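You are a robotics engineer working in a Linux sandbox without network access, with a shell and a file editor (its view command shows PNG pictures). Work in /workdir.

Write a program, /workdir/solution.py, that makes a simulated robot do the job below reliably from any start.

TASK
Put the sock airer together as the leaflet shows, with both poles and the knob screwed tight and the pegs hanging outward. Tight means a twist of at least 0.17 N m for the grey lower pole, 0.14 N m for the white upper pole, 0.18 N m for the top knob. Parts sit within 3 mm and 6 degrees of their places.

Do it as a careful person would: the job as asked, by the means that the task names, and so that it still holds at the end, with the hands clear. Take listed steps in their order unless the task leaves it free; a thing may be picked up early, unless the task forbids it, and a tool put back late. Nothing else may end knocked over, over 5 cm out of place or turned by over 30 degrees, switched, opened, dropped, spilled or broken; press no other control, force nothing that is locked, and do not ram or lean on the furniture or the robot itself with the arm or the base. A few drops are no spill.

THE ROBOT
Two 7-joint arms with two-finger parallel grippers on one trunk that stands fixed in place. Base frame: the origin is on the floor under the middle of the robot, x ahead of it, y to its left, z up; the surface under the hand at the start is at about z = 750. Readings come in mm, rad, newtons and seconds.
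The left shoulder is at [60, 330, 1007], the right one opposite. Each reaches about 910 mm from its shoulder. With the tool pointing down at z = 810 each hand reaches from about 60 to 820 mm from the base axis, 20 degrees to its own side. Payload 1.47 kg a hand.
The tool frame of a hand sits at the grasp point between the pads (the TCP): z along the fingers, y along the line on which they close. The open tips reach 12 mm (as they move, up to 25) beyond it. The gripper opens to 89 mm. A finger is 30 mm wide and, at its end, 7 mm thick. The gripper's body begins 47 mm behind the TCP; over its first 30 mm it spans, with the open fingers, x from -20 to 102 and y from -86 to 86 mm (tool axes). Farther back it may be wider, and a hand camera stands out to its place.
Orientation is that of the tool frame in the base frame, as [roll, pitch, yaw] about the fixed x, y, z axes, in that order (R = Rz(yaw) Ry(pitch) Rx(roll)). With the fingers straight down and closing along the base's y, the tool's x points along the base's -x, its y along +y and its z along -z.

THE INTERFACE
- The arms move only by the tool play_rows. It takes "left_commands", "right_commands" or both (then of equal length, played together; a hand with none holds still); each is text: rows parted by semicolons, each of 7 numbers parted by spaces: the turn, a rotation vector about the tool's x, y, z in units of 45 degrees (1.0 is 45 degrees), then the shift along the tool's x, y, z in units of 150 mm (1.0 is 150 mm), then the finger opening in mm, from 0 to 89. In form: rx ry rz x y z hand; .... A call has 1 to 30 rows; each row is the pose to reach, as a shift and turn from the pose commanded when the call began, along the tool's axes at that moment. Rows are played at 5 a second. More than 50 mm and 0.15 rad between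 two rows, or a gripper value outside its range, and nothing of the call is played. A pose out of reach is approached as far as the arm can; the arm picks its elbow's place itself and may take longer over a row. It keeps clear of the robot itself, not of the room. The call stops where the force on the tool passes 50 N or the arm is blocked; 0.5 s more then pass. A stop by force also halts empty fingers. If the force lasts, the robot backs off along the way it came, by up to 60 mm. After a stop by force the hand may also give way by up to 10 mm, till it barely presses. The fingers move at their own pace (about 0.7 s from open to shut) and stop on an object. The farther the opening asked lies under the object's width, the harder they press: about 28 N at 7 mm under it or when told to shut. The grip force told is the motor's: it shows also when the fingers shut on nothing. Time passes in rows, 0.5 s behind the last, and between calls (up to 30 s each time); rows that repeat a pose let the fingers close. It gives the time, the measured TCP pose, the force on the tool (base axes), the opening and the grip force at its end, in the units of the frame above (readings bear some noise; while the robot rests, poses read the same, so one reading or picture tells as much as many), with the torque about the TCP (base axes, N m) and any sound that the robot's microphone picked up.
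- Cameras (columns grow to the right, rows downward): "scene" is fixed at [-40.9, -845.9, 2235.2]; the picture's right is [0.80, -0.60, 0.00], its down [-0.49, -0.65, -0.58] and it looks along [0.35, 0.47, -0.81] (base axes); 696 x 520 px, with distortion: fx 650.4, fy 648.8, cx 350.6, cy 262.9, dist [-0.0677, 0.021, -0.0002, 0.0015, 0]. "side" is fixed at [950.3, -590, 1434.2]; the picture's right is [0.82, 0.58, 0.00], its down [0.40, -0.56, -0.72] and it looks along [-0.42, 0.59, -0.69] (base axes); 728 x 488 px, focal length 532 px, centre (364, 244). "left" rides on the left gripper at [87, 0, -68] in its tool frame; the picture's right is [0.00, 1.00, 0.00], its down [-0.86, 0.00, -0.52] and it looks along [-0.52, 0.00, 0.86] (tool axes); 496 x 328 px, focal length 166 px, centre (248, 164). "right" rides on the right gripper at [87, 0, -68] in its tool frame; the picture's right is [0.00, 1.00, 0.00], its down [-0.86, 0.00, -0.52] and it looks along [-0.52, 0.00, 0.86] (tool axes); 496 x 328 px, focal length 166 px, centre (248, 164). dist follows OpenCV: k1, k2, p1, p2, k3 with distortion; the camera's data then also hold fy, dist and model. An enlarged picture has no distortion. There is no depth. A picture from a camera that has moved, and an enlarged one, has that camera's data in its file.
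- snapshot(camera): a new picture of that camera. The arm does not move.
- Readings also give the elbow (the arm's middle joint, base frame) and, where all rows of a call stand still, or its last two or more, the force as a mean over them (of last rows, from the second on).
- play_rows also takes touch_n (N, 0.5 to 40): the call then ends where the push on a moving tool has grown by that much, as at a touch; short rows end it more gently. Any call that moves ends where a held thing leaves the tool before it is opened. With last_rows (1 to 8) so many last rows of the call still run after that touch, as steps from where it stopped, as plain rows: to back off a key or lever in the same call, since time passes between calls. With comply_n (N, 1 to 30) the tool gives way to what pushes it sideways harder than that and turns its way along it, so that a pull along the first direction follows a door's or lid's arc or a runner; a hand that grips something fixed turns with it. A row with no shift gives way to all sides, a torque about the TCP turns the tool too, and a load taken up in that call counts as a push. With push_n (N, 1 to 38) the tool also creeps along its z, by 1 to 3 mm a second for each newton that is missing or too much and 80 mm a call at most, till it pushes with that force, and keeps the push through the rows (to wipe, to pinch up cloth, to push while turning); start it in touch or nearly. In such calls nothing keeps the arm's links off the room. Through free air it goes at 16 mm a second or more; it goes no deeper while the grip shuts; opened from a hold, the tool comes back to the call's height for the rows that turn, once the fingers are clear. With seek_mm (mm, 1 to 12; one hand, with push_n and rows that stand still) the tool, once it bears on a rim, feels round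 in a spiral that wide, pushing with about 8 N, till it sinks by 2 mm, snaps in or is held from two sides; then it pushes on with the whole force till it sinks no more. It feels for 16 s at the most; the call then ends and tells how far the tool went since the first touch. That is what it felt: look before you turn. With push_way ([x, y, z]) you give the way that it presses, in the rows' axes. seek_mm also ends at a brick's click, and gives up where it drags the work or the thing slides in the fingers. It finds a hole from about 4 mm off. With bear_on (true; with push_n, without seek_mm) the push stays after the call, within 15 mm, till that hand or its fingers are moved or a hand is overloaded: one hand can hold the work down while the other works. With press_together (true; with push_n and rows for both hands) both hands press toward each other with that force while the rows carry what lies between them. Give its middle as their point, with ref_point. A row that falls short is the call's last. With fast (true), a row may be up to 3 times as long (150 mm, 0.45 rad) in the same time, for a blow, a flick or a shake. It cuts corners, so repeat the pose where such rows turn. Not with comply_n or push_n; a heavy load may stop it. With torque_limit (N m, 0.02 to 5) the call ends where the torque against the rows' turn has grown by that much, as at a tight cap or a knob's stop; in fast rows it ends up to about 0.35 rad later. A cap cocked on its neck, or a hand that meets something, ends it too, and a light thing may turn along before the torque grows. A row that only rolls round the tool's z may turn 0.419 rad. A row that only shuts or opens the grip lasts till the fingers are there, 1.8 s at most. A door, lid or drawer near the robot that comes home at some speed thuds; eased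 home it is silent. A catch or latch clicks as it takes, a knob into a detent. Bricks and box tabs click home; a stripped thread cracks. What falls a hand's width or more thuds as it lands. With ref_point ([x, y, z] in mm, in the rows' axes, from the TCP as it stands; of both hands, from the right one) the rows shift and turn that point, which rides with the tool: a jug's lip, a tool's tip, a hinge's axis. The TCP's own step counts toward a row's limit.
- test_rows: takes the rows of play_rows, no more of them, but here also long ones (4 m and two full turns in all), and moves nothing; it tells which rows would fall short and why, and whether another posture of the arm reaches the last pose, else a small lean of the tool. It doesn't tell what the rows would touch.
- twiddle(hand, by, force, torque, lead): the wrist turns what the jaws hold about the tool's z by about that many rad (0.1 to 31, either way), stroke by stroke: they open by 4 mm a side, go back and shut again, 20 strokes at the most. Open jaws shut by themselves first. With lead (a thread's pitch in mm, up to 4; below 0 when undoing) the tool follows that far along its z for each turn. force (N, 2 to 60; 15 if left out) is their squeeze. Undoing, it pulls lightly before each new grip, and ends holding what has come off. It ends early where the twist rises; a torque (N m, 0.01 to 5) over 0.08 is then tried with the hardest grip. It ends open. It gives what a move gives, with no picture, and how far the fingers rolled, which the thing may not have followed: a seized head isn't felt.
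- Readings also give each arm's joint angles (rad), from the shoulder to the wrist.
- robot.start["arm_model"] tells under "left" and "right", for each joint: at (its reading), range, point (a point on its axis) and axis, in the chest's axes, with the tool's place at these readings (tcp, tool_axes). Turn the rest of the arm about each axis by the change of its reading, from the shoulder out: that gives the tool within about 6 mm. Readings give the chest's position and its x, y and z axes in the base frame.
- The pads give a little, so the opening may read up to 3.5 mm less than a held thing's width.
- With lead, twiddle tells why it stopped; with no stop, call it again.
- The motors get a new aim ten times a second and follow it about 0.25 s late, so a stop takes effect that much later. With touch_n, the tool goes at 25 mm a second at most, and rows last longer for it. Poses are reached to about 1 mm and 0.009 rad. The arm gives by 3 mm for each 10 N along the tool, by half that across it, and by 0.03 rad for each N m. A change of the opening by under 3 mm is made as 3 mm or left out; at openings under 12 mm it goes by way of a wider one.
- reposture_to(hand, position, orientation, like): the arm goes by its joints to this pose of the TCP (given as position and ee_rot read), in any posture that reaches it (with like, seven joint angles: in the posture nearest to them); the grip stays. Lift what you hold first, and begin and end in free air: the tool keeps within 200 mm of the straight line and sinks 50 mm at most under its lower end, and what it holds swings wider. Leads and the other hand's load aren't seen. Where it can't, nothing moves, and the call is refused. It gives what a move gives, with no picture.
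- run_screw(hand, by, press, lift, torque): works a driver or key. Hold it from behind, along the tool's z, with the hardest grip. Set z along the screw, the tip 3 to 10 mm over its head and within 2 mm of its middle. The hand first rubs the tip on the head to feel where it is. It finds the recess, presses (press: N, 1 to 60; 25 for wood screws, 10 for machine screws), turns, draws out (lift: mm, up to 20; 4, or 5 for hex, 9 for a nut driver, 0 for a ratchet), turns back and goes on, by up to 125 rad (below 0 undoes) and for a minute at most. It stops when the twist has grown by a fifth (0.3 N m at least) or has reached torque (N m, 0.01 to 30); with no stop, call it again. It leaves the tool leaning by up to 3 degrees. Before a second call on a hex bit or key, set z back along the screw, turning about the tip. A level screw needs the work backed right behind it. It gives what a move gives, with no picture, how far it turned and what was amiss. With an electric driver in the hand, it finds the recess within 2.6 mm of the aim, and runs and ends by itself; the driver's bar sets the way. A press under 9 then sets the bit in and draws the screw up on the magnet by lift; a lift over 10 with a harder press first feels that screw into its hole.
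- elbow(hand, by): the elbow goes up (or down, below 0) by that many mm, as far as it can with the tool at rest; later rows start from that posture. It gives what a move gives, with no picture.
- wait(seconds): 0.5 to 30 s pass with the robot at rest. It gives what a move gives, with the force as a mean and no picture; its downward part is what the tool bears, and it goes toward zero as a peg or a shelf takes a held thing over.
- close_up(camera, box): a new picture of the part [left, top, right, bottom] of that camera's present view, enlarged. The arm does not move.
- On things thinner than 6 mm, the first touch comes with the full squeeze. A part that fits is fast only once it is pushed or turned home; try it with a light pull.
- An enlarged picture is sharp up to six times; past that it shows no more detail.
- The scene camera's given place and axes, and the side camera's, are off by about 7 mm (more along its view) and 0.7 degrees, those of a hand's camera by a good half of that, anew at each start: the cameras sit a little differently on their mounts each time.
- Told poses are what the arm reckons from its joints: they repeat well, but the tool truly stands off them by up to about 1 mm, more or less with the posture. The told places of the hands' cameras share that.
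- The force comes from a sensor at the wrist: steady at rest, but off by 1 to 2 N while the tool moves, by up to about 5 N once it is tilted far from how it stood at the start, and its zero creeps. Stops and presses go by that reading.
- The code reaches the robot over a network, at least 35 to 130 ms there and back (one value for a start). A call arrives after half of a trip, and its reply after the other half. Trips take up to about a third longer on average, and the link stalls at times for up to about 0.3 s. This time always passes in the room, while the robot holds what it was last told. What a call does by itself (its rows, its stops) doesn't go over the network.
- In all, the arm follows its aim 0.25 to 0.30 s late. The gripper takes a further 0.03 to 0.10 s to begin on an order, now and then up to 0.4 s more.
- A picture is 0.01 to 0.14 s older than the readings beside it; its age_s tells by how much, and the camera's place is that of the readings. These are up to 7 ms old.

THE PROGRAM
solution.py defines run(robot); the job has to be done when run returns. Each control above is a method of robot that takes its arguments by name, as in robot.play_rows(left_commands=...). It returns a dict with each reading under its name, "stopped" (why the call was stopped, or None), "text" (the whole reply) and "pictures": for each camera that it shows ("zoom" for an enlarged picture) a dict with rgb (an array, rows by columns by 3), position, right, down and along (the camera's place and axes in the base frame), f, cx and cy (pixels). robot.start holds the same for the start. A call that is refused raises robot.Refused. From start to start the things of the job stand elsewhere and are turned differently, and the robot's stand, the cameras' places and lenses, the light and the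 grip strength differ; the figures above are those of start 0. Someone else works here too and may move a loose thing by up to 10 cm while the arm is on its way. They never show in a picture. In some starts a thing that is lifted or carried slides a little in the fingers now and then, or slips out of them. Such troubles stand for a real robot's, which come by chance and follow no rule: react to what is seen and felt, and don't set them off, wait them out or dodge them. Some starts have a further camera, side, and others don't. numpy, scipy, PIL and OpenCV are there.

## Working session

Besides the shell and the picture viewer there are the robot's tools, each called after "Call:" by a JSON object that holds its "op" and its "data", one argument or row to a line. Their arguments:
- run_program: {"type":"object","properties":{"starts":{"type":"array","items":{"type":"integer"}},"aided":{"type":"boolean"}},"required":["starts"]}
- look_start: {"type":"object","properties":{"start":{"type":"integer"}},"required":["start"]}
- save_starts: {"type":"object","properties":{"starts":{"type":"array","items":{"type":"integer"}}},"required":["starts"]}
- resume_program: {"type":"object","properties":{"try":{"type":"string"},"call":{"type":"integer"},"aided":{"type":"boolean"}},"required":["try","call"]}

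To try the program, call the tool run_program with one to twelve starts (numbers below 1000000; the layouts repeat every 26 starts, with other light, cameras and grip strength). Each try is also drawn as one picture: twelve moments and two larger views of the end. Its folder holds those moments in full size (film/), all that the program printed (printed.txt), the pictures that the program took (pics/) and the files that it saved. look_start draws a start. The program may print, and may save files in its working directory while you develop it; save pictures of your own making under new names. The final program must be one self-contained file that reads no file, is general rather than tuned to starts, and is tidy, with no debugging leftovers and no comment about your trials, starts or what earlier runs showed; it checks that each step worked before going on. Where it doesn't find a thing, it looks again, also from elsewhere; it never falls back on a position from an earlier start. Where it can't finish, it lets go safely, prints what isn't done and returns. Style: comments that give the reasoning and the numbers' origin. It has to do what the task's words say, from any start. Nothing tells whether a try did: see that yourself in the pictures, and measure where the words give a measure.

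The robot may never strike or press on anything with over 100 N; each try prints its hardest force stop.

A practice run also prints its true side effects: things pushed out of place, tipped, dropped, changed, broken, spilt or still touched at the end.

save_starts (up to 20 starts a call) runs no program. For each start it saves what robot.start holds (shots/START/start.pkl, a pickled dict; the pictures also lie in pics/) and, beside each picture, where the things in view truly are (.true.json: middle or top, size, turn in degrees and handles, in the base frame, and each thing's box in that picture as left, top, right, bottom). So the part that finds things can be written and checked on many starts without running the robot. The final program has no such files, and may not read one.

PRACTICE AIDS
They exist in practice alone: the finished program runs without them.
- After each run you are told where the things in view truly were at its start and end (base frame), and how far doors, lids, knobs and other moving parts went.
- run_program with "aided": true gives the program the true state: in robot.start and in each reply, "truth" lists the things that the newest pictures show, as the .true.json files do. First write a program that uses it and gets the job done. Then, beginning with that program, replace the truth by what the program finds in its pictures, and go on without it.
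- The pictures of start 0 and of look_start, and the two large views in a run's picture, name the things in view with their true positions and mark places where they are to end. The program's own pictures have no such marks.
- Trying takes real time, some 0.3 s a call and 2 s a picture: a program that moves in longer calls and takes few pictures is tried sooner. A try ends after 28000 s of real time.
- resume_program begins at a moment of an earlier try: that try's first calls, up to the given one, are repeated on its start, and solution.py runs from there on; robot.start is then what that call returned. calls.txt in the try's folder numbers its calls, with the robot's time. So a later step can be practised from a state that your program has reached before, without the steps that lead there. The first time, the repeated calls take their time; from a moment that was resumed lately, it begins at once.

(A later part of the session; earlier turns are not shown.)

```bash
cd /workdir && cat > tr <<'EOF'
#!/bin/bash
# tr RUN CALL [B] [A]: events around a trouble
./ev $1 | grep -v "^[^ ]* [^ ]* [^ ]* [^ ]* \(airer True\|LOST\|no grasp\)" | grep -B${3:-4} -A${4:-2} "^.$2 .*TROUBLE" | sed -E 's/^\[([0-9]+) [0-9]+ [0-9]+ (p[0-9]+)\]/\1 \2/' | cut -c1-${W:-170}
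EOF
chmod +x tr; export W=200; echo 30; ./tr 012_start30 592 2 9; ./tr 012_start30 850 8 0;  ./tr 012_start30 907 1 3; ./tr 012_start30 997 3 2; grep -B3 thud runs/012_start30/log.txt | cut -c1-150; ./lg 012_start30 '^.588 ' '^.594 ' | cut -c1-150
```

```text
30
584 p137 PICK right <peg [509.8 -347.9 765.1] tilt85.3 yaw-85.0 q0.81> w 59.20 cost 2.43 False T([523.79 -355.23 784.39] [129.4 -118.8 -3.4]) 83 | true [0.9 -0.4 -0.3] -85.00 86
588 p138 hover 0.85 [0.31 0.16 0.17] -0.09
592 p138 TROUBLE lifting the peg was stopped: stopped in row 3 (right hand): the force on the tool changed by as much as was asked; the commanded pose now lies on the row's line, as far alo
596 p141 held 0.67 3 T([-1.5 -6.28 -6.02] [-45.4 -8.4 42.2])
596 p141 PASS right peg to w 9.90 T([16.95 -16.15 -46.68] [-52.4 -52.4 -78.5]) False T([507.33 -127.88 1042.7] [-93.3 62.1 -140.8])
607 p143 passing 0.54 T([0.24 0.02 -4.65] [2.5 0.3 -2.8])
607 p143 TROUBLE the peg has shifted in the fingers
616 p146 held 0.90 3 T([-5.56 -7.66 -6.02] [-37.3 22.9 -20.])
616 p146 PASS right peg to w 9.90 T([16.95 -18.45 -27.] [-69.3 -69.3 -69.3]) False T([494.42 -121.31 1057.42] [13.7 57.9 -158.7])
616 p146 refused [479.3 -156.19 1078.39] [-0.04 -0.04 -0.04 2.13 1.15 1.45 -2.56] [0.05 -0.35 0. 2.32 1. 1.07 2.58] it found no way there; nothing moved
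627 p148 passing 0.89 T([0.72 -0.32 0.21] [0.2 -0.1 0.1])
634 p149 held 0.84 1 T([0.14 -0.09 0.06] [-0.1 0. -0.])
808 p184 proud [1.09 0.38 9.84] [-0.4 0.2 0.9]
811 p184 proud [0.39 0.98 8.34] [-0.7 0.5 0.5]
818 p184 proud [0.49 1.38 6.24] [-0.4 0.3 0.6]
825 p184 proud [-0.11 0.68 4.44] [-0.7 0.4 0.6]
832 p184 proud [-0.21 0.08 3.14] [-1.5 0.1 0.7]
839 p184 proud [0.39 -0.82 1.44] [-0.9 0.6 0.]
844 p186 INSPECT <peg [408.8 37.3 934.9] tilt4.2 yaw114.8 q0.48> 2 T([-0.58 0.75 -1.2] [-1.6 -3.5 -2.3]) z 184.3 | true [-68.5 -107.2 -0.7] 177.00 5
850 p188 INSPECT <peg [409.5 38.4 935.6] tilt0.7 yaw121.8 q0.35> 4 T([0.41 -1.51 -0.3] [-0. -0.3 4.5]) z 185.2 | true [-68.4 -107.1 -1.] 177.00 5
850 p188 TROUBLE the peg is not on the airer
899 p198 DRAG right <peg [631.3 -375.1 765.7] tilt86.6 yaw113.5 q0.87> [17.47 30.33 -0.] T([615.39 -354.5 794.68] [127.3 127.3 0.]) 3.25
907 p198 TROUBLE there is no getting at the peg
914 p201 found <peg [643.8 -367.5 764.7] tilt85.8 yaw110.4 q0.82> | true [-0.2 -0.6 -0.1] 110.00 86
914 p201 PICK right <peg [643.8 -367.5 764.7] tilt85.8 yaw110.4 q0.82> w 9.90 cost 0.79 False T([617.05 -354.9 789.57] [168.5 29.6 8.7]) 18 | true [-0.2 -0.6 -0.1] 110.00 86
917 p202 hover 0.91 [0.15 -0.49 -0.06] -0.18
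993 p229 found <peg [502.2 181.3 775.7] tilt152.3 yaw-105.4 q0.63> | true [11.8 -18.4 -25.6] -118.00 86
993 p229 PICK left <peg [502.2 181.3 775.7] tilt152.3 yaw-105.4 q0.63> w 9.90 cost 0.51 False T([507.11 178.43 826.01] [101. -140. -3.7]) 34 | true [11.8 -18.4 -25.6] -118.00 86
997 p230 hover 0.33 [-0.76 0.24 0.03] 0.39
997 p230 TROUBLE the peg is not where it was
1005 p233 found <peg [506.8 173.1 765.] tilt86.1 yaw-117.7 q0.85> | true [1.4 0.2 -0.3] -118.00 86
1005 p233 PICK left <peg [506.8 173.1 765.] tilt86.1 yaw-117.7 q0.85> w 9.90 cost 0.46 False T([524.29 145.18 785.29] [-174.6 43.1 6.3]) 34 | true [1.4 0.2 -0.3] -118.00 86
[838 1596 156 p184]    . r play {'touch_n': 3} [392.5  74.3 933.1] e [-0.3 -0.9 -0.4] F [-0.9  0.   0. ] M [ 0.01 -0.14  0.07] w 12.40 27.90 q [ 1.1  
[839 1598 156 p184]    . r play {'touch_n': 4} [392.6  74.6 922.8] e [0. 0. 0.] F [-0.9  0.6  0. ] M [-0.04 -0.14  0.06] w 12.40 27.50 q [ 1.1  0.6  0
[839 1598 156 p184] proud [ 0.39 -0.82  1.44] [-0.9  0.6  0. ]
[840 1599 156 p184]    . r play  [392.6  74.5 922.9] e [ 0.  -0.1  0.1] F [-0.8  0.4  0. ] M [-0.04 -0.13  0.05] w 20.40 0.00 q [ 1.1  0.6  0.1  1.4 -
588 p138 hover 0.85 [0.31 0.16 0.17] -0.09
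589 p138 . r play {'touch_n': 6.0} [527.1 -353.5 824.1] e [-0.1 0.5 -0.3] F [0. -0.2 0.2] M [0.06 -0.03 0.] w 83.20 0.10
590 p138 . r play {'touch_n': 6.0} [524. -355.1 784.6] e [-0.1 -0. 0.] F [-0.5 -0.5 0.] M [0.08 -0.07 0.] w 83.20 0.10
591 p138 . r play [524.8 -355.4 787.2] e [0.7 -0.3 2.6] F [-1.3 0.1 5.2] M [0.02 -0.16 0.01] w 58.00 27.40
592 p138 . r play {'touch_n': 12} [524.8 -355.9 798.] e [0. 0. 0.] F [-10.8 -0.4 18.9] M [0. -0.4 -0.04] w 32.80 27.00 stopped in row 3 (right hand): 
592 p138 TROUBLE lifting the peg was stopped: stopped in row 3 (right hand): the force on the tool changed by as much as was asked; the commanded pose
593 p138 . r play [524.7 -355.5 798.9] e [-0.1 0.4 0.9] F [-10.3 -0.6 19.9] M [0.03 -0.35 -0.01] w 30.00 27.70
596 p141 held 0.67 3 T([-1.5 -6.28 -6.02] [-45.4 -8.4 42.2])
596 p141 PASS right peg to w 9.90 T([16.95 -16.15 -46.68] [-52.4 -52.4 -78.5]) False T([507.33 -127.88 1042.7] [-93.3 62.1 -140.8])
597 p141 . l repo [491.2 234.6 1073.2] e [-0.7 0.5 0.3] F [0.3 -0.4 0.7] M [0.03 0.03 -0.02] w 54.40 0.10
598 p141 . l repo [349.4 440.5 1079.7] e [-0.6 0.5 -0.3] F [-0.3 -0.2 0.9] M [0.01 -0.05 -0.01] w 54.40 0.10
599 p141 . r repo [524.7 -356.4 848.6] e [-0.3 -0.9 -0.5] F [-0.5 -0.3 -0.2] M [0.05 -0.1 0.01] w 2.80 24.90
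600 p141 . r repo [516.6 -258.4 965.8] e [0.1 0.1 0.5] F [-0.5 -0.5 0.4] M [0.04 -0.05 -0.02] w 2.80 24.80
601 p141 . r repo [496.7 -151.4 1171.4] e [-0.6 0.3 0.5] F [-0.7 -0.7 0.5] M [-0.03 -0.02 -0.02] w 2.80 24.80
602 p141 . r repo [496.9 -151.9 1060.3] e [-0.4 -0.2 -0.6] F [-0.1 -0.9 0.9] M [-0.08 -0.01 0.03] w 2.80 24.50
603 p141 . l play [350. 439.7 1079.6] e [-0. -0.3 -0.4] F [0.1 -0.3 0.8] M [0.04 0.02 0.] w 30.40 0.10
604 p141 . l repo [464.6 177.9 1074.] e [-0.2 -0.2 -0.] F [0. -0.5 0.9] M [0.09 0.03 0.02] w 30.40 0.10
605 p141 . l repo [468.7 -55.7 1072.6] e [0.5 -0.3 -0.6] F [-0.5 -0.2 0.6] M [0.03 0.01 0.12] w 30.40 0.10
607 p143 passing 0.54 T([0.24 0.02 -4.65] [2.5 0.3 -2.8])
607 p143 TROUBLE the peg has shifted in the fingers
608 p143 . r play [497.1 -151.9 1061.1] e [-0.2 -0.2 0.2] F [0.1 -0.6 0.3] M [-0.01 0.01 0.07] w 2.80 24.20
611 p145 . l repo [468.5 -55.7 1123.] e [-0.1 -0.3 0.1] F [-0.1 -0.2 0.7] M [0.04 0.02 0.06] w 30.40 0.10
612 p145 . l repo [475.7 -34. 1044.4] e [-0.3 0.4 -0.2] F [-0.2 -0.4 1.1] M [0.12 0.08 0.08] w 30.40 0.10
613 p145 . l repo [458.9 -7.3 1062.4] e [0.2 0.4 0.] F [-0.3 -0.2 0.6] M [0.05 0.11 0.09] w 30.40 0.00
614 p145 . l repo [380.5 3.2 1143.1] e [-0.1 -0.5 -0.2] F [-0.5 -0.4 0.5] M [0.02 0.11 0.14] w 30.40 0.10
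615 p145 . l repo [380.3 3.7 1092.7] e [-0.3 -0. -0.6] F [-0.3 -0.5 0.8] M [0.05 0.17 0.14] w 30.40 0.00
616 p146 held 0.90 3 T([-5.56 -7.66 -6.02] [-37.3 22.9 -20.])
616 p146 PASS right peg to w 9.90 T([16.95 -18.45 -27.] [-69.3 -69.3 -69.3]) False T([494.42 -121.31 1057.42] [13.7 57.9 -158.7])
616 p146 refused [479.3 -156.19 1078.39] [-0.04 -0.04 -0.04 2.13 1.15 1.45 -2.56] [0.05 -0.35 0. 2.32 1. 1.07 2.58] it found no way there; nothing mov
617 p146 . r play {'touch_n': 15} [491.7 -151.1 1062.9] e [0. -0.5 0.1] F [-0.1 -0.6 0.7] M [-0.05 0. 0.04] w 2.80 23.90
618 p146 . r play {'touch_n': 15} [486.7 -151.8 1066.6] e [-0.5 -0.8 0.2] F [-0.5 -0.5 0.6] M [-0.04 -0.02 -0.02] w 2.80 24.70
619 p146 . r play {'touch_n': 15} [482.7 -153. 1071.1] e [-0.4 -0. -0.4] F [-0.8 -0.6 0.5] M [-0.01 -0.05 -0.03] w 2.80 24.50
620 p146 . r play {'touch_n': 15} [478.9 -156. 1078.3] e [-0.4 0.2 -0.1] F [-0.2 -0.6 0.4] M [0.02 0. 0.05] w 2.80 24.70
621 p146 . l play [380.2 3.7 1092.9] e [-0.4 -0. -0.4] F [-0.4 -0.5 0.6] M [0.03 0.13 0.15] w 30.40 0.10
622 p146 . l repo [456. -16.2 1060.] e [0.7 -0.1 -0.5] F [-0.5 -0.5 0.5] M [0.04 0.08 0.14] w 30.40 0.00
623 p146 . l repo [482.2 -37.7 1065.7] e [0.2 0.2 0.3] F [0.2 -0.2 0.6] M [0.07 0.11 0.05] w 30.40 0.10
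624 p146 . l repo [465.6 -57.8 1122.9] e [-0.5 0.2 0.1] F [0.2 -0.7 0.7] M [0.12 0.08 0.05] w 30.40 0.00
625 p146 . l repo [466.3 -57.3 1072.8] e [0.2 0.7 0.] F [-0.1 -0.5 0.8] M [0.09 0.03 0.09] w 30.40 0.10
627 p148 passing 0.89 T([0.72 -0.32 0.21] [0.2 -0.1 0.1])
628 p148 . l play {'touch_n': 6.0} [465. -61.8 1069.5] e [-0.8 -0.2 -0.1] F [0.1 -0.6 0.5] M [0.08 0.06 0.05] w 30.40 0.10
629 p148 . l play {'touch_n': 6.0} [474.9 -91.6 1044.6] e [-0.1 0.2 -0.4] F [0.1 0.1 1.1] M [0.07 0.07 0.04] w 30.40 0.00
630 p148 . l play [475. -91.9 1044.4] e [-0. -0.1 -0.6] F [0.1 -0.2 1.1] M [0.08 0.07 0.04] w 10.00 28.40
631 p148 . r play [478.9 -155.9 1078.5] e [-0.4 0.3 0.1] F [-0.3 -0.6 0.7] M [-0.01 0. 0.04] w 10.80 0.10
632 p148 . r play [478.9 -155.9 1078.] e [0. 0. -0.5] F [0.9 -1.7 -1.] M [-0.06 0.01 0.03] w 22.80 0.10
633 p148 . r play [468.7 -190.1 1106.2] e [0.2 -0.4 -0.2] F [-0.6 -0.5 0.7] M [-0.02 -0.02 -0.02] w 22.80 0.10
634 p149 held 0.84 1 T([0.14 -0.09 0.06] [-0.1 0. -0.])
634 p149 PASS left peg to w 13 T([-7. 0. 26.54] [0. 180. 0.]) True T([482.63 -40.85 1058.64] [40.6 62.7 -151.2])
635 p149 . l repo [471.5 -8.5 1045.3] e [0.3 0.3 0.4] F [-0.3 -0.3 0.9] M [0.11 0.04 0.1] w 10.00 28.00
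636 p149 . r play [468.7 -189.8 1106.2] e [0.2 -0.1 -0.2] F [-0.3 -0.3 0.8] M [-0.04 0. 0.01] w 32.80 0.10
637 p149 . r repo [463. -91.2 1105.5] e [-0.4 0.3 -0.4] F [-0.3 -0.3 0.9] M [-0.05 0.03 0.02] w 32.80 0.20
639 p151 passing 0.90 T([0.06 -0.26 0.36] [-0.2 0.1 0.5])
640 p151 . r play {'touch_n': 6.0} [465.1 -87.8 1103.6] e [-0.1 0.1 0.4] F [-0.3 -0.5 0.4] M [0.03 0. 0.05] w 32.80 0.10
641 p151 . r play {'touch_n': 6.0} [478.6 -59.5 1078.5] e [-0.7 -0. -0.3] F [-0.3 -0.7 0.5] M [0.05 0. 0.06] w 32.80 0.10
642 p151 . r play [478.6 -59.7 1078.6] e [-0.7 -0.2 -0.2] F [-0.3 -1.3 0.9] M [0.14 -0.02 0.11] w 13.20 28.10
643 p151 . l play [471.3 -8.4 1045.] e [0.1 0.4 0.1] F [0. -0.4 0.8] M [0.09 0.09 0.07] w 18.00 0.20
644 p151 . l play [471.4 -8.4 1045.] e [0.1 0. 0.] F [-0.2 -0.5 0.8] M [0.09 0.06 0.09] w 30.00 0.00
645 p151 . l play [454.7 23.3 1071.8] e [-0.7 -0.2 -0.7] F [0.2 -0.3 0.7] M [0.07 0.09 0.04] w 30.00 0.00
646 p152 held 0.90 1 T([-0.29 -0.09 -0.29] [0.1 -0. -0.1])
646 p152 FIT right peg [-60. -103.92 185.] T([399.99 -163.21 961.37] [-158.2 -85.6 0.])
647 p152 . r repo [436.1 -116.2 1052.8] e [-0.7 -0.3 0.1] F [-0.6 0. -0.2] M [0.03 -0.07 -0.02] w 13.20 28.20
648 p152 . r repo [399.6 -253.9 1036.3] e [-0.4 -0.7 -0.1] F [-1.1 0. -0.1] M [-0.01 -0.16 0.] w 13.20 27.40
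649 p152 . r repo [399.9 -163. 1006.2] e [-0.1 0.2 -0.2] F [-0.7 -0.4 -0.3] M [0.06 -0.13 0.] w 13.20 27.60
650 p152 . r play {'touch_n': 6.0} [399.7 -163.6 985.1] e [-0.3 -0.4 -0.3] F [-0.6 0. 0.3] M [0.02 -0.11 0.] w 13.20 27.70
652 p153 . l repo [329.5 14.8 1048.1] e [0. 0.1 -0.6] F [-0.1 -0.6 1.] M [0.09 0.05 0.1] w 30.00 0.10
653 p153 . l repo [329.4 15.4 1039.] e [-0. -0. -0.5] F [0. -0.7 0.7] M [0.06 0.05 0.08] w 30.00 0.00
654 p153 . l repo [329.1 14.9 998.2] e [-0.3 0.2 -0.5] F [0.1 -0.7 0.9] M [0.07 0.06 0.06] w 30.00 0.00
656 p154 . l repo [239.6 33.6 912.] e [-0.5 0.3 0.] F [0.1 -0.1 1.] M [0.05 -0.02 0.01] w 30.00 0.10
657 p154 . l repo [279.1 33.2 929.6] e [0.1 -0.8 -0.1] F [-0.2 -0.3 0.9] M [0.04 0.02 0.01] w 30.00 0.00
658 p154 . l repo [254.9 -64.8 1048.6] e [-0.4 0. -0.3] F [-0.4 -0.3 0.8] M [0.09 0.04 0.09] w 30.00 0.10
659 p155 airer True T([462.77 -68.55 749.1] [0. 0. -2.8]) 1 [0.0, 0.0, 0.0, 0.0, 0.61, 0.0, 0.0, 0.0, 0.92, 0.89, 0.61, 0.77, 0.0]
659 p155 lined up 3 0.93 T([-0.66 -0.35 -0.82] [-0.4 0.2 -0.4]) base 0.96 T([0.26 0.03 -0.06] [-0.1 -0.1 -0.1]) 749.14
660 p155 . r play {'touch_n': 6.0} [401.5 -164.2 979.3] e [0.1 0.1 -0.5] F [-0.7 0.1 -0.2] M [0. -0.11 0.] w 13.20 28.50
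661 p155 . r play {'touch_n': 6.0} [400.1 -165. 980.4] e [-0.9 -0.3 0.3] F [-0.9 0.4 -0.2] M [-0.04 -0.14 0.] w 13.20 27.60
662 p155 . r play {'touch_n': 6.0} [401.2 -164.2 979.4] e [-0.8 0.1 0.1] F [-0.8 0.2 0.1] M [-0.01 -0.12 0.01] w 13.20 28.00
663 p155 . r play {'touch_n': 6.0} [401.1 -164.2 979.4] e [-0.8 0.5 -0.1] F [-0.7 0. 0.1] M [0.02 -0.11 0.01] w 13.20 27.90
664 p155 . r play {'touch_n': 3} [401.5 -165.2 973.1] e [-0.4 -0.5 -0.4] F [-0.9 0.3 0.1] M [-0.03 -0.13 0.01] w 12.80 28.00
665 p155 . r play {'touch_n': 4} [402.1 -165. 962.] e [0. 0. 0.] F [-0.6 -0.3 1.] M [0.04 -0.09 0.01] w 12.80 27.70 stopped in row 8 (right hand): the
665 p155 proud [1. -0.39 0.39] [-0.6 -0.3 1.]
666 p155 . r play [402.1 -165. 961.9] e [0. 0. -0.1] F [-0.7 -0.5 0.1] M [0.08 -0.12 0.] w 20.40 0.20
667 p155 . r play [402.1 -165. 961.9] e [0. 0. 0.] F [-0.6 -0.3 -0.2] M [0.05 -0.11 0.01] w 37.60 0.00
668 p155 . r play [401.3 -164.7 1006.6] e [-0.7 -0.1 -0.3] F [-1.2 0.2 -0.5] M [-0.02 -0.18 0.01] w 37.60 0.10
670 p157 airer True T([462.24 -67.57 748.87] [0. 0. -1.9]) 1 [0.0, 0.0, 0.0, 0.0, 0.71, 0.0, 0.0, 0.0, 0.0, 0.84, 0.0, 0.0, 0.0]
670 p157 INSPECT <peg [399.2 -169.5 934.] tilt5.0 yaw-122.8 q0.82> 2 T([-0.42 0.41 -0.05] [0.4 5.1 -0.8]) z 185.1 | true [-0.7 -0.9 1.4] -123.00 5
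670 p157 === SAVED peg5
670 p157 no grasp <peg [631.3 -375.1 765.7] tilt86.6 yaw113.5 q0.87> 470 0
670 p157 PICK right <peg [761.8 -314.6 757.7] tilt84.6 yaw34.4 q0.85> w 28.40 cost 0.78 True T([763.62 -304.5 783.72] [151.4 -80.1 23.4]) 42 | true [1
671 p157 . r play [401.4 -164.7 1006.4] e [-0.6 -0.1 -0.5] F [-0.9 0.1 -0.4] M [-0.01 -0.14 0.01] w 42.40 0.20
672 p157 . r repo [400.6 -164.7 1056.6] e [-0.8 0. 0.2] F [-0.5 0.1 -0.2] M [-0.01 -0.09 0.01] w 42.40 0.10
673 p157 . r repo [607.2 -202.2 983.7] e [0.3 0. -0.5] F [-0.9 -0.2 -0.1] M [0.05 -0.16 0.03] w 42.40 0.10
674 p157 . r repo [755. -294.5 826.9] e [-0.6 -0.5 0.2] F [-0.4 0.6 0.1] M [-0.07 -0.07 -0.01] w 42.40 0.20
675 p158 hover 0.91 [0.75 -0.16 0.05] -0.48
676 p158 . r play {'touch_n': 6.0} [756.2 -295.4 822.] e [-1. -0.1 0.] F [-0.8 0.3 -0.1] M [-0.03 -0.12 0.02] w 42.40 0.00
677 p158 . r play {'touch_n': 6.0} [763.8 -305.3 783.2] e [-0.6 -0.6 -0.6] F [-0.7 0. 0.2] M [0. -0.11 0.03] w 42.40 0.00
678 p158 . r play [763.9 -304.8 783.3] e [-0.5 -0.1 -0.5] F [-0.6 0. -0.1] M [0.01 -0.09 0.02] w 28.40 27.60
679 p158 . r play {'touch_n': 12} [763.9 -304.6 799.2] e [-0.5 0.1 0.4] F [-1.2 -0.3 0.] M [0.04 -0.17 0.05] w 28.40 27.90
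680 p158 . r play [763.7 -304.7 828.7] e [-0.7 -0. -0.1] F [-0.3 0. -0.7] M [0. -0.07 0.01] w 28.40 27.90
681 p159 held 0.84 1 T([-0.99 0.48 -0.13] [-0. 0. 0.2])
681 p159 PASS right peg to w 9.90 T([16.95 17.05 -34.06] [52.4 52.4 -78.5]) False T([499.47 -124.63 1045.3] [8. 147.5 -29.3])
682 p159 . r repo [639.7 -279.5 894.6] e [-0.4 -0.2 0.2] F [-1. -0.1 0.2] M [0. -0.13 -0.04] w 28.40 28.20
683 p159 . r repo [546.1 -201.7 1034.] e [-0.2 -0.4 -0.2] F [-0.5 -0.7 0.1] M [0.02 -0.02 -0.03] w 28.40 28.30
684 p159 . r repo [491.8 -151.7 1151.4] e [-0.4 -0. -0.2] F [-0.1 -0.4 0.3] M [-0.06 0. 0.05] w 28.40 27.60
685 p159 . r repo [491.6 -151.7 1040.9] e [-0.6 -0. -0.7] F [-0.1 -0.4 0.8] M [-0.14 0. 0.04] w 28.40 27.80
686 p159 . l play [255.1 -64.7 1048.5] e [-0.2 0.1 -0.4] F [0. -0.2 0.9] M [0.07 0.1 0.04] w 30.00 0.00
687 p159 . l repo [327.5 -21.1 1007.4] e [-0.2 -0.2 -0.5] F [-0.3 -0.4 0.7] M [0.07 0. 0.03] w 30.00 0.00
688 p159 . l repo [359.2 -44.1 1034.9] e [0.3 -0.3 0.1] F [-0.3 -0.3 1.3] M [0.11 -0.05 0.05] w 30.00 0.00
689 p159 . l repo [472.6 -51.1 1168.4] e [0.2 -0.3 -0.1] F [0.2 -0.8 1.] M [0.08 0.03 0.05] w 30.00 0.00
690 p159 . l repo [472.5 -50.7 1057.9] e [0.1 0.1 -0.6] F [-0.2 -0.4 0.8] M [0.04 0.04 0.1] w 30.00 0.00
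692 p161 passing 0.85 T([0.83 0.28 0.11] [-1. 0.3 1.1])
693 p161 . l play {'touch_n': 6.0} [472.4 -56. 1059.6] e [0.3 0.4 -0.2] F [0. -0.7 0.5] M [0.04 0.05 0.06] w 30.00 0.10
694 p161 . l play {'touch_n': 6.0} [471.6 -96.5 1057.9] e [-0. -0.2 -0.6] F [-0.3 -0.6 1.] M [0.07 0.03 0.1] w 30.00 0.00
< truncated lines 148-390 >
...0.2 0.5] M [0.05 -0.14 0.03] w 18.00 0.10
916 p201 . r repo [611.8 -348.7 833.9] e [0.5 0.2 0.1] F [-1. 0.1 -0.2] M [0.01 -0.16 0.02] w 18.00 0.10
917 p202 hover 0.91 [0.15 -0.49 -0.06] -0.18
918 p202 . r play {'touch_n': 6.0} [612.1 -349.7 828.8] e [-0. 0.3 -0.] F [-0.9 0.4 0.1] M [-0.04 -0.15 0.03] w 18.00 0.10
919 p202 . r play {'touch_n': 6.0} [617.5 -356.1 789.7] e [0.3 -0.7 0.2] F [-1.5 0.2 -0.1] M [-0.01 -0.23 0.05] w 18.00 0.10
920 p202 . r play [617.5 -356. 789.8] e [0.3 -0.6 0.3] F [-1.3 0. -0.1] M [0.02 -0.21 0.04] w 10.40 28.40
921 p202 . r play {'touch_n': 12} [616.7 -355.7 804.4] e [-0.5 -0.3 -0.1] F [-1.1 -0.3 -0.1] M [0.06 -0.17 0.05] w 10.40 27.50
922 p202 . r play [617.6 -354.9 834.1] e [0.4 0.5 -0.4] F [-0.6 -0.2 -0.5] M [0.04 -0.1 0.03] w 10.40 27.90
923 p203 held 0.92 1 T([-0.01 0.52 -0.2] [0.1 -0.1 -0.])
923 p203 PASS right peg to w 13 T([-7. 0. 26.54] [0. 180. 0.]) True T([485.97 -117.3 1052.79] [-32.4 70.5 162.4])
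924 p203 . l repo [554. 253.2 1102.1] e [-0.4 0.5 -0.] F [0.2 0.1 0.4] M [0. 0.03 -0.01] w 37.60 0.10
925 p203 . l repo [350. 440.1 1079.9] e [-0. 0.1 -0.1] F [0.4 0.2 0.6] M [-0.03 0.06 0.] w 37.60 0.10
926 p203 . r repo [550.9 -275.7 964.8] e [-0.5 -0.5 0.5] F [-0.9 -0.3 0.3] M [0.06 -0.13 0.] w 10.40 28.00
927 p203 . r repo [470.2 -176.6 1102.6] e [-0.2 -0.6 0.5] F [-0.9 -0.1 0.2] M [0.01 -0.07 -0.03] w 10.40 27.60
928 p203 . r repo [468.2 -151.3 1052.6] e [-0.3 -0.2 0.5] F [-0.9 -0.4 0.7] M [-0.02 -0.04 -0.01] w 10.40 28.00
929 p203 . l play [350.2 439.8 1079.7] e [0.2 -0.2 -0.3] F [0.1 -0.2 0.8] M [0.03 0.02 -0.01] w 33.60 0.10
930 p203 . l repo [495.6 183.2 1091.5] e [0.2 -0. -0.3] F [0. 0.1 0.9] M [0.04 0.07 0.02] w 33.60 0.00
931 p203 . l repo [468.8 -66. 1100.1] e [-0.5 -0.2 0.1] F [-0.2 -0.2 1.] M [0.1 0.08 0.07] w 33.60 0.00
933 p205 passing 0.93 T([-0.05 -0.67 0.7] [0.3 0.4 -2.3])
934 p205 . l play {'touch_n': 6.0} [470.4 -68.8 1096.8] e [0. 0.2 -0.5] F [0. 0. 0.8] M [0.06 0.08 0.05] w 33.60 0.00
935 p205 . l play {'touch_n': 6.0} [483.9 -97.8 1072.1] e [0.4 -0.4 -0.2] F [-0.1 0.3 0.6] M [0.01 0.07 0.04] w 33.60 0.10
936 p205 . l play [483.9 -97.7 1072.2] e [0.4 -0.3 -0.1] F [-0.2 0.2 0.7] M [0.01 0.06 -0.04] w 12.80 28.10
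937 p205 . r play [468.3 -151.2 1052.6] e [-0.2 -0.1 0.5] F [-0.8 -0.6 0.9] M [0. -0.03 0.] w 18.00 0.10
938 p205 . r play [468.2 -151.2 1052.5] e [-0.1 0. -0.1] F [-0.8 -0.5 0.7] M [0. -0.04 -0.01] w 30.00 0.00
939 p205 . r play [453.8 -183.5 1080.6] e [0.1 -0.5 -0.3] F [-1.3 -0.5 0.5] M [0.02 -0.09 -0.05] w 30.00 0.00
940 p206 held 0.84 1 T([0.08 -0.16 0.16] [0.1 0.1 -0.1])
940 p206 FIT left peg [-60. 103.92 185.] T([410.87 31.72 961.44] [-153.4 93.8 -0.])
941 p206 . l repo [427.1 -79.4 1036.3] e [0.4 0.1 0.2] F [0.1 0.6 1.] M [-0.02 0.05 0.01] w 12.80 27.80
942 p206 . l repo [411. 31.5 1006.4] e [0.1 -0.2 -0.] F [0.3 -0.1 0.9] M [0.02 0.04 -0.03] w 12.80 27.60
943 p206 . l play {'touch_n': 6.0} [411.2 31.7 985.4] e [0.3 -0. -0.] F [-0.2 0.1 0.9] M [-0.03 -0.04 0.] w 12.80 28.10
945 p207 . r repo [347.7 -134.2 1036.2] e [-0.1 -0.5 0.2] F [-0.6 -0.6 0.5] M [0. -0.05 -0.01] w 30.00 0.00
947 p208 . r repo [266.2 -136.3 964.4] e [-0.4 -0.1 0.1] F [-1.3 -0.2 -0.1] M [0.05 -0.17 -0.03] w 30.00 0.00
948 p208 . r repo [273.6 -103.9 990.7] e [0. 0.4 0.6] F [-1.3 -0.3 0.2] M [0.08 -0.17 0.05] w 30.00 0.00
949 p208 . r repo [205.2 11.6 1086.6] e [0. -0.1 0.6] F [-1.3 0. 0.7] M [-0.01 -0.02 -0.01] w 30.00 0.00
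950 p208 . r repo [229.1 4. 1035.1] e [0.1 -0.2 -0.8] F [-1.2 -0.6 0.6] M [0.04 -0.02 0.06] w 30.00 0.10
951 p209 airer True T([463.28 -68.82 750.36] [0. 0. -3.2]) 1 [0.0, 0.0, 0.0, 0.69, 0.58, 0.0, 0.85, 0.94, 0.0, 0.0, 0.81, 0.36, 0.0]
951 p209 lined up 3 0.91 T([0. 0.15 0.43] [0. -0.2 -0.3]) base 0.96 T([-0.06 -0.09 -0.1] [0.4 -0.2 -0.1]) 750.31
952 p209 . l play {'touch_n': 6.0} [413.1 31. 980.] e [0.1 -0.7 -0.1] F [-0.1 0.4 0.6] M [-0.07 0. -0.02] w 12.80 28.20
953 p209 . l play {'touch_n': 6.0} [413.4 32.9 980.1] e [0.3 0.3 0.3] F [-0.1 0.1 0.5] M [-0.02 0. -0.02] w 12.80 28.20
954 p209 . l play {'touch_n': 6.0} [412.7 31.3 979.] e [-0.2 -0.2 -0.4] F [0. 0.3 0.6] M [-0.05 0.01 -0.02] w 12.80 27.90
955 p209 . l play {'touch_n': 6.0} [413.8 32.1 980.1] e [0.4 0.1 -0.] F [-0.3 0.5 0.6] M [-0.07 -0.02 -0.01] w 12.80 28.20
956 p209 . l play {'touch_n': 3} [414.1 31.8 974.3] e [0.7 -0.2 0.2] F [-0.2 -0.1 0.7] M [0.01 -0.02 -0.02] w 12.80 27.20
957 p209 . l play {'touch_n': 4} [414. 32.2 960.5] e [0. 0. 0.] F [-0.4 0.5 1.7] M [-0.05 -0.05 0.] w 12.80 27.80 stopped in row 8 (left hand): the fo
957 p209 proud [0.8 0.38 -1.22] [-0.4 0.5 1.7]
958 p209 . l play [413.1 31.7 960.4] e [-0.9 -0.5 -0.1] F [-0.2 0.3 0.6] M [-0.06 -0.03 -0.01] w 20.40 0.00
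959 p209 . l play [414.1 32.2 960.6] e [1. 0.5 0.2] F [-0.1 0.2 0.6] M [-0.02 0. 0.] w 37.60 0.10
960 p209 . l play [413.5 32.7 1005.] e [0.1 0.9 -0.4] F [0.1 0.1 0.7] M [0. 0.02 -0.02] w 37.60 0.00
962 p211 airer True T([462.98 -68.82 750.51] [0. 0. -3.1]) 1 [0.55, 0.69, 0.55, 0.55, 0.0, 0.0, 0.88, 0.79, 0.0, 0.0, 0.0, 0.0, 0.0]
962 p211 INSPECT <peg [410.7 37.7 935.9] tilt4.9 yaw116.3 q0.90> 2 T([-1.15 -1.25 0.08] [-0.3 5.1 -0.5]) z 185.3 | true [0.3 0.3 -0.5] 116.00 5
962 p211 === SAVED peg1
963 p211 . l repo [443. 265.2 1052.4] e [0.3 0.5 -0.3] F [0.5 0.4 0.8] M [-0.04 0.03 0.] w 37.60 0.00
964 p211 . l repo [349.4 440.1 1080.4] e [-0.6 0.1 0.4] F [-0.2 0.2 0.4] M [-0.02 -0.02 -0.01] w 37.60 0.00
965 p211 . r repo [351.1 -63.9 1027.6] e [0.1 -0.6 0.2] F [-1.1 -0.1 0.9] M [0.01 -0.01 0.03] w 30.00 0.00
966 p211 . r repo [456.9 -182.3 1031.1] e [0.1 -0.6 0.1] F [-1.5 0.2 1.] M [0.03 -0.06 0.03] w 30.00 0.10
970 p214 . r repo [581.1 -332.4 977.8] e [0.3 -0.7 0.4] F [-1.6 0.1 0.5] M [0.02 -0.17 0.04] w 30.00 0.00
974 p217 . r repo [475.4 -400.4 1017.3] e [-0.3 -0.3 -0.] F [-0.7 0. 0.3] M [0.01 -0.08 0.02] w 30.00 0.00
975 p217 . r repo [436.9 -451.8 991.3] e [0.1 -0.1 0.3] F [-1.1 0.3 1.] M [0. -0.03 0.01] w 30.00 0.00
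979 p220 . l repo [464.2 340.6 1054.6] e [0.3 -0.5 -0.] F [0.1 0.1 0.9] M [-0.02 0.07 -0.02] w 37.60 0.10
980 p220 . l repo [456.1 77.2 1031.1] e [-0.7 -1.1 0.1] F [-0.4 0. 0.4] M [0.01 0.04 -0.02] w 37.60 0.10
984 p223 . l repo [581.6 228.2 976.7] e [0.7 -0.1 -0.7] F [-0.5 0.3 0.5] M [-0.03 0.01 -0.03] w 37.60 0.10
988 p226 . l repo [534.6 258.7 1014.] e [-0.2 -0.1 -0.1] F [-0.1 0.5 0.8] M [-0.04 0.08 -0.05] w 37.60 0.10
989 p226 . l repo [494.9 291. 1017.4] e [-0.3 0.2 -0.6] F [0. 0.2 0.5] M [0.01 0.08 -0.01] w 37.60 0.10
990 p226 . l repo [466.9 348.4 990.8] e [0.1 0.1 -0.2] F [-0.2 0.1 0.4] M [0.01 0.05 0.] w 37.60 0.10
993 p229 found <peg [502.2 181.3 775.7] tilt152.3 yaw-105.4 q0.63> | true [11.8 -18.4 -25.6] -118.00 86
993 p229 PICK left <peg [502.2 181.3 775.7] tilt152.3 yaw-105.4 q0.63> w 9.90 cost 0.51 False T([507.11 178.43 826.01] [101. -140. -3.7]) 34 | true [1
994 p229 . l play [466.9 348.2 990.7] e [0.1 -0.1 -0.3] F [-0.2 0.3 0.2] M [-0.01 0.03 -0.03] w 34.40 0.10
995 p229 . l repo [499.2 193.7 985.1] e [-0.4 -0.4 -0.3] F [-0.2 0. 1.] M [0.04 0.04 0.02] w 34.40 0.10
996 p229 . l repo [512.2 180.6 871.8] e [-0.7 0.4 1.2] F [0. 0.7 1.1] M [-0.1 -0.02 0.] w 34.40 0.10
997 p230 hover 0.33 [-0.76 0.24 0.03] 0.39
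997 p230 LOST <peg [501.5 181.5 775.7] tilt152.3 yaw-105.1 q0.33>
997 p230 TROUBLE the peg is not where it was
999 p231 . l repo [590.4 150.2 912.6] e [0.1 0.2 -0.1] F [0.2 0.2 0.8] M [-0.03 0. -0.01] w 34.40 0.10
1000 p231 . l repo [621.3 134. 940.3] e [-0.2 0.6 1.2] F [0.1 0. 0.9] M [-0.01 -0.01 -0.03] w 34.40 0.10
1002 p232 . l repo [488.8 181.1 1121.7] e [-0.3 1. 1.4] F [0. 0.5 0.8] M [-0.07 -0.05 0.01] w 34.40 0.00
1003 p232 . l repo [574.1 267.2 999.4] e [-0.7 0.6 0.5] F [0.1 0.3 0.8] M [0. 0.02 0.01] w 34.40 0.10
1004 p232 . l repo [574.4 266.3 949.2] e [-0.4 -0.2 0.2] F [0. 0.5 0.5] M [-0.03 0.02 0.03] w 34.40 0.10
1005 p233 found <peg [506.8 173.1 765.] tilt86.1 yaw-117.7 q0.85> | true [1.4 0.2 -0.3] -118.00 86
1005 p233 PICK left <peg [506.8 173.1 765.] tilt86.1 yaw-117.7 q0.85> w 9.90 cost 0.46 False T([524.29 145.18 785.29] [-174.6 43.1 6.3]) 34 | true [1.
1006 p233 . l play [574.3 266.4 949.6] e [-0.5 -0.1 0.6] F [-0.1 0.2 0.7] M [0.02 0.01 0.04] w 34.40 0.00
1007 p233 . l repo [527.6 144.7 830.9] e [0.3 0.3 0.7] F [0. 0.3 0.6] M [-0.05 0.01 -0.02] w 34.40 0.20
1008 p234 hover 0.89 [0.39 0.03 0.04] -0.23
1009 p234 . l play {'touch_n': 6.0} [527.5 145.5 825.3] e [0.1 1. 0.1] F [0. 0.4 0.7] M [-0.07 -0.01 -0.02] w 34.40 0.00
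1010 p234 . l play {'touch_n': 6.0} [524. 145.9 785.9] e [-0.7 0.7 0.6] F [0.1 0.4 0.4] M [-0.06 0.01 -0.01] w 34.40 0.00
1011 p234 . l play [524. 145.8 785.9] e [-0.7 0.6 0.6] F [0. 0.4 0.6] M [-0.06 -0.01 -0.01] w 10.00 27.70
1012 p234 . l play {'touch_n': 12} [524.6 145.7 800.6] e [-0.1 0.5 0.3] F [0. 0.3 0.3] M [-0.06 0.01 -0.02] w 10.00 28.00
1013 p234 . l play [524.4 144.8 829.6] e [-0.3 -0.4 -0.7] F [0. 0.3 0.8] M [-0.06 -0.01 -0.02] w 10.00 27.80
1014 p235 held 0.67 1 T([-0.12 -0.02 -0.02] [-0. 0.1 -0.])
1014 p235 PASS left peg to w 13 T([-7. 0. 26.54] [0. 180. 0.]) True T([476.03 -42.2 1052.08] [44. -28.4 11.7])
1015 p235 . l repo [512.8 93.7 957.3] e [-0.3 -0.1 0.2] F [-0.2 0.3 0.6] M [-0.01 0.01 0.01] w 10.00 27.90
1016 p235 . l repo [492.3 82. 1088.3] e [0.3 -0.1 -0.1] F [0.1 0.5 0.8] M [0.02 0.1 -0.01] w 10.00 27.60
1017 p235 . l repo [491.9 -8. 1057.7] e [-0.1 -0.1 -0.7] F [-0.1 0.3 0.7] M [0.03 0.08 0.03] w 10.00 28.20
1018 p235 . r play [437. -452.1 991.4] e [0.2 -0.4 0.4] F [-1.3 -0.1 1.] M [0.03 -0.04 0.06] w 33.20 0.00
1019 p235 . r repo [470.3 -316.3 1051.6] e [0.3 0.3 0.7] F [-1. -0.1 1.1] M [0. 0. 0.03] w 33.20 0.10
1020 p235 . r repo [465.8 -200.2 1085.8] e [0. -0.5 -0.] F [-0.9 -0.4 1.1] M [-0.02 0. 0.02] w 33.20 0.00
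1021 p235 . r repo [445.1 -92.9 1092.4] e [0.4 -0.1 0.1] F [-0.9 -0.5 0.9] M [-0.02 -0.03 -0.01] w 33.20 0.00
1023 p237 passing 0.90 T([0.17 0.97 0.31] [-0.4 0.1 -1.])
1024 p237 . r play {'touch_n': 6.0} [446. -87.6 1090.4] e [0.1 0.4 0.6] F [-1. -0.4 0.9] M [-0.03 -0.05 -0.02] w 33.20 0.00
1025 p237 . r play {'touch_n': 6.0} [460.3 -60.5 1065.5] e [0.2 -0.7 0.3] F [-0.5 -0.4 1.1] M [-0.05 0. 0.03] w 33.20 0.10
1026 p237 . r play [460.1 -60.2 1065.1] e [-0. -0.4 -0.1] F [-0.9 -0.5 1.3] M [-0.17 -0.01 -0.16] w 12.80 27.60
1027 p237 . l play [492.2 -8.4 1058.] e [0.2 -0.5 -0.4] F [-0.2 0.2 0.8] M [0.04 0.07 0.04] w 18.00 0.20
1028 p237 . l play [492.2 -8.3 1058.] e [0. 0.1 0.] F [-0.2 0.2 0.9] M [0.05 0.08 0.04] w 30.00 0.00
1029 p237 . l play [476. 23.9 1085.5] e [-0.2 0.5 -0.] F [0. 0. 0.4] M [0.02 0.07 0.04] w 30.00 0.10
1030 p238 held 0.87 1 T([0.04 0.12 0.09] [0.1 0. 0.])
1030 p238 FIT right peg [60. 103.92 185.] T([524.7 25.74 961.99] [-85.7 158.2 -0.1])
1031 p238 . l repo [474.9 210. 1083.3] e [0.1 -0.9 -0.4] F [-0.2 0.3 0.8] M [0. 0.03 0.01] w 30.00 0.00
1032 p238 . l repo [349.5 439.7 1080.4] e [-0.5 -0.3 0.4] F [-0.1 0.5 1.] M [-0.06 -0.01 -0.01] w 30.00 0.00
1033 p238 . r repo [476.2 27.1 1056.] e [0. 0.5 0.1] F [-0.8 -0.2 0.4] M [0.01 -0.1 -0.03] w 12.80 27.70
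1034 p238 . r repo [524.8 26.1 1007.6] e [0.1 0.4 0.6] F [-0.5 0.2 0.3] M [-0.01 -0.09 0.02] w 12.80 28.10
1035 p238 . r play {'touch_n': 6.0} [524.9 25.7 986.4] e [0.2 -0. 0.4] F [-0.9 0.2 0.1] M [-0.03 -0.15 0.02] w 12.80 28.20
1037 p239 . l repo [366.2 260.1 998.5] e [-0.1 0.3 0.5] F [-0.1 0.5 0.8] M [0. -0.01 0.04] w 30.00 0.10
1038 p239 . l repo [399.2 151.3 994.8] e [-0.2 0.4 -0.1] F [0.1 0.2 0.9] M [0.06 0.05 0.04] w 30.00 0.00
1039 p239 . l repo [462. 147.3 957.1] e [0.1 0.3 -0.2] F [-0.2 -0.1 0.6] M [0.04 0.11 0.09] w 30.00 0.00
1041 p240 . l repo [444.3 125.4 993.9] e [-0. -0.1 -0.2] F [-0.2 0.3 0.8] M [0.06 0.09 0.05] w 30.00 0.10
1042 p241 airer True T([462.37 -68.17 749.99] [0. 0. -3.1]) 1 [0.0, 0.0, 0.0, 0.73, 0.83, 0.9, 0.89, 0.0, 0.85, 0.0, 0.0, 0.83, 0.79]
1042 p241 lined up 3 0.94 T([-0.01 0.26 -0.1] [0.1 0.1 0.1]) base 0.90 T([-0.07 -0.06 -0.05] [-0. -0.1 0.1]) 749.94
1043 p241 . r play {'touch_n': 6.0} [524.3 26.4 979.2] e [0.1 -0.3 -0.1] F [-0.7 -0.4 0.1] M [0.07 -0.13 0.02] w 12.80 27.60
1044 p241 . r play {'touch_n': 6.0} [524.3 26.1 980.5] e [0.1 -0.7 0.6] F [-0.7 -0.4 0.4] M [0.06 -0.11 0.02] w 12.80 27.50
1045 p241 . r play {'touch_n': 6.0} [524.1 27.1 979.5] e [-0. -0. 0.4] F [-0.8 -0.5 0.1] M [0.08 -0.13 0.02] w 12.80 28.00
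1046 p241 . r play {'touch_n': 6.0} [524.7 26. 980.3] e [0.4 -0.5 0.9] F [-1.2 -0.4 0.3] M [0.08 -0.19 0.02] w 12.80 28.10
1047 p241 . r play {'touch_n': 3} [524.1 26. 973.4] e [-0.2 -0.5 0.] F [-1. -0.1 0.3] M [0.02 -0.16 0.03] w 12.80 27.80
1048 p241 . r play {'touch_n': 4} [525. 26.3 961.6] e [0. 0. 0.] F [-1.1 0. 1.2] M [0. -0.15 0.03] w 12.80 27.90 stopped in row 8 (right hand): the fo
1048 p241 proud [0.75 -0.16 -0.15] [-1.1 0. 1.2]
1049 p241 . r play [524.2 25.9 961.8] e [-0.8 -0.4 0.2] F [-0.8 -0.1 0.4] M [0.02 -0.13 0.02] w 20.40 0.00
1050 p241 . r play [524.2 25.9 961.8] e [0. 0. 0.] F [-1.1 -0.2 0.4] M [0.04 -0.17 0.02] w 37.60 0.10
1051 p241 . r play [524.4 25.9 1006.5] e [0.3 0. -0.3] F [-0.8 0. 0.1] M [0.02 -0.14 0.02] w 37.60 0.00
1053 p243 airer True T([462.05 -67.53 749.5] [0. 0. -3.4]) 1 [0.0, 0.0, 0.0, 0.0, 0.0, 0.57, 0.87, 0.0, 0.0, 0.0, 0.0, 0.0, 0.0]
1053 p243 INSPECT <peg [528.3 31.9 935.4] tilt4.9 yaw57.0 q0.91> 2 T([-0.35 -0.66 0.68] [-0.5 5. 0.4]) z 185.8 | true [-0. -0.5 -0.] 57.00 5
1053 p243 === SAVED last
1054 p243 . l repo [433.6 165.9 1032.6] e [-0.1 0.3 0.1] F [0.2 0. 0.9] M [0.08 0.08 0.01] w 30.00 0.00
1055 p243 . l repo [407.3 274.3 1040.7] e [0.3 0.2 0.1] F [0.1 0.5 0.9] M [0.01 0.06 0.] w 30.00 0.00
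1056 p243 . l repo [349.7 440.6 1080.] e [-0.3 0.6 0.] F [0.1 0.2 0.8] M [-0.04 0.03 -0.03] w 30.00 0.20
1057 p243 . r play [524.5 26. 1006.5] e [0.4 0.1 -0.3] F [-0.5 -0.3 0.1] M [0.06 -0.08 0.02] w 54.40 0.00
1058 p243 . r repo [461.5 -67.9 1025.3] e [-0.6 -0.3 0.1] F [-1. 0.3 -0.1] M [-0.04 -0.15 0.02] w 54.40 0.10
1059 p243 . r play {'touch_n': 6.0} [462. -67.6 980.1] e [-0.1 -0. -0.1] F [-1. 0.1 0.5] M [-0.01 -0.16 0.02] w 54.40 0.00
1060 p243 . r twid {'by': 18, 'force': 20, 'torque': 0.25, 'lead': 1.25} [461.9 -68.8 980.2] e [0. 0. 0.] F [-0.7 -0.2 0.3] M [0.04 -0.1 0.02] w 47.20
1061 p243 . r play [461.9 -68.9 980.2] e [0. -0.1 0.] F [-0.6 -0.1 0.2] M [0.03 -0.09 0.02] w 54.40 0.10
1062 p243 . r play [461.9 -68.9 980.2] e [0. 0. 0.] F [-0.4 0.2 0.3] M [-0.02 -0.07 0.02] w 54.40 0.20
1063 p243 . r play [461.4 -69. 1025.] e [-0.6 -0.1 -0.2] F [-0.6 0. 0.5] M [0.01 -0.1 0.02] w 54.40 0.10
1064 p244 airer True T([462.62 -68.98 750.] [0. 0. -3.9]) 1 [0.74, 0.76, 0.0, 0.0, 0.92, 0.62, 0.9, 0.71, 0.87, 0.94, 0.93, 0.69]
1064 p244 INSPECT <knob [462.8 -69. 951.1] tilt0.0 yaw-3.9 q0.85> 1 T([0.22 0.01 0.09] [0. 0. -0.]) z 201.1
1064 p244 === SAVED end
1065 p244 . r repo [452.3 -289.2 1065.3] e [-0.6 -1.2 0.7] F [-0.9 0.1 0.3] M [-0.02 -0.14 0.02] w 54.40 0.10
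1066 p244 . r repo [349.8 -440.2 1080.1] e [-0.2 -0.2 0.1] F [-0.7 0.1 0.] M [0. -0.1 0.04] w 54.40 0.00
1066 p244 END
```

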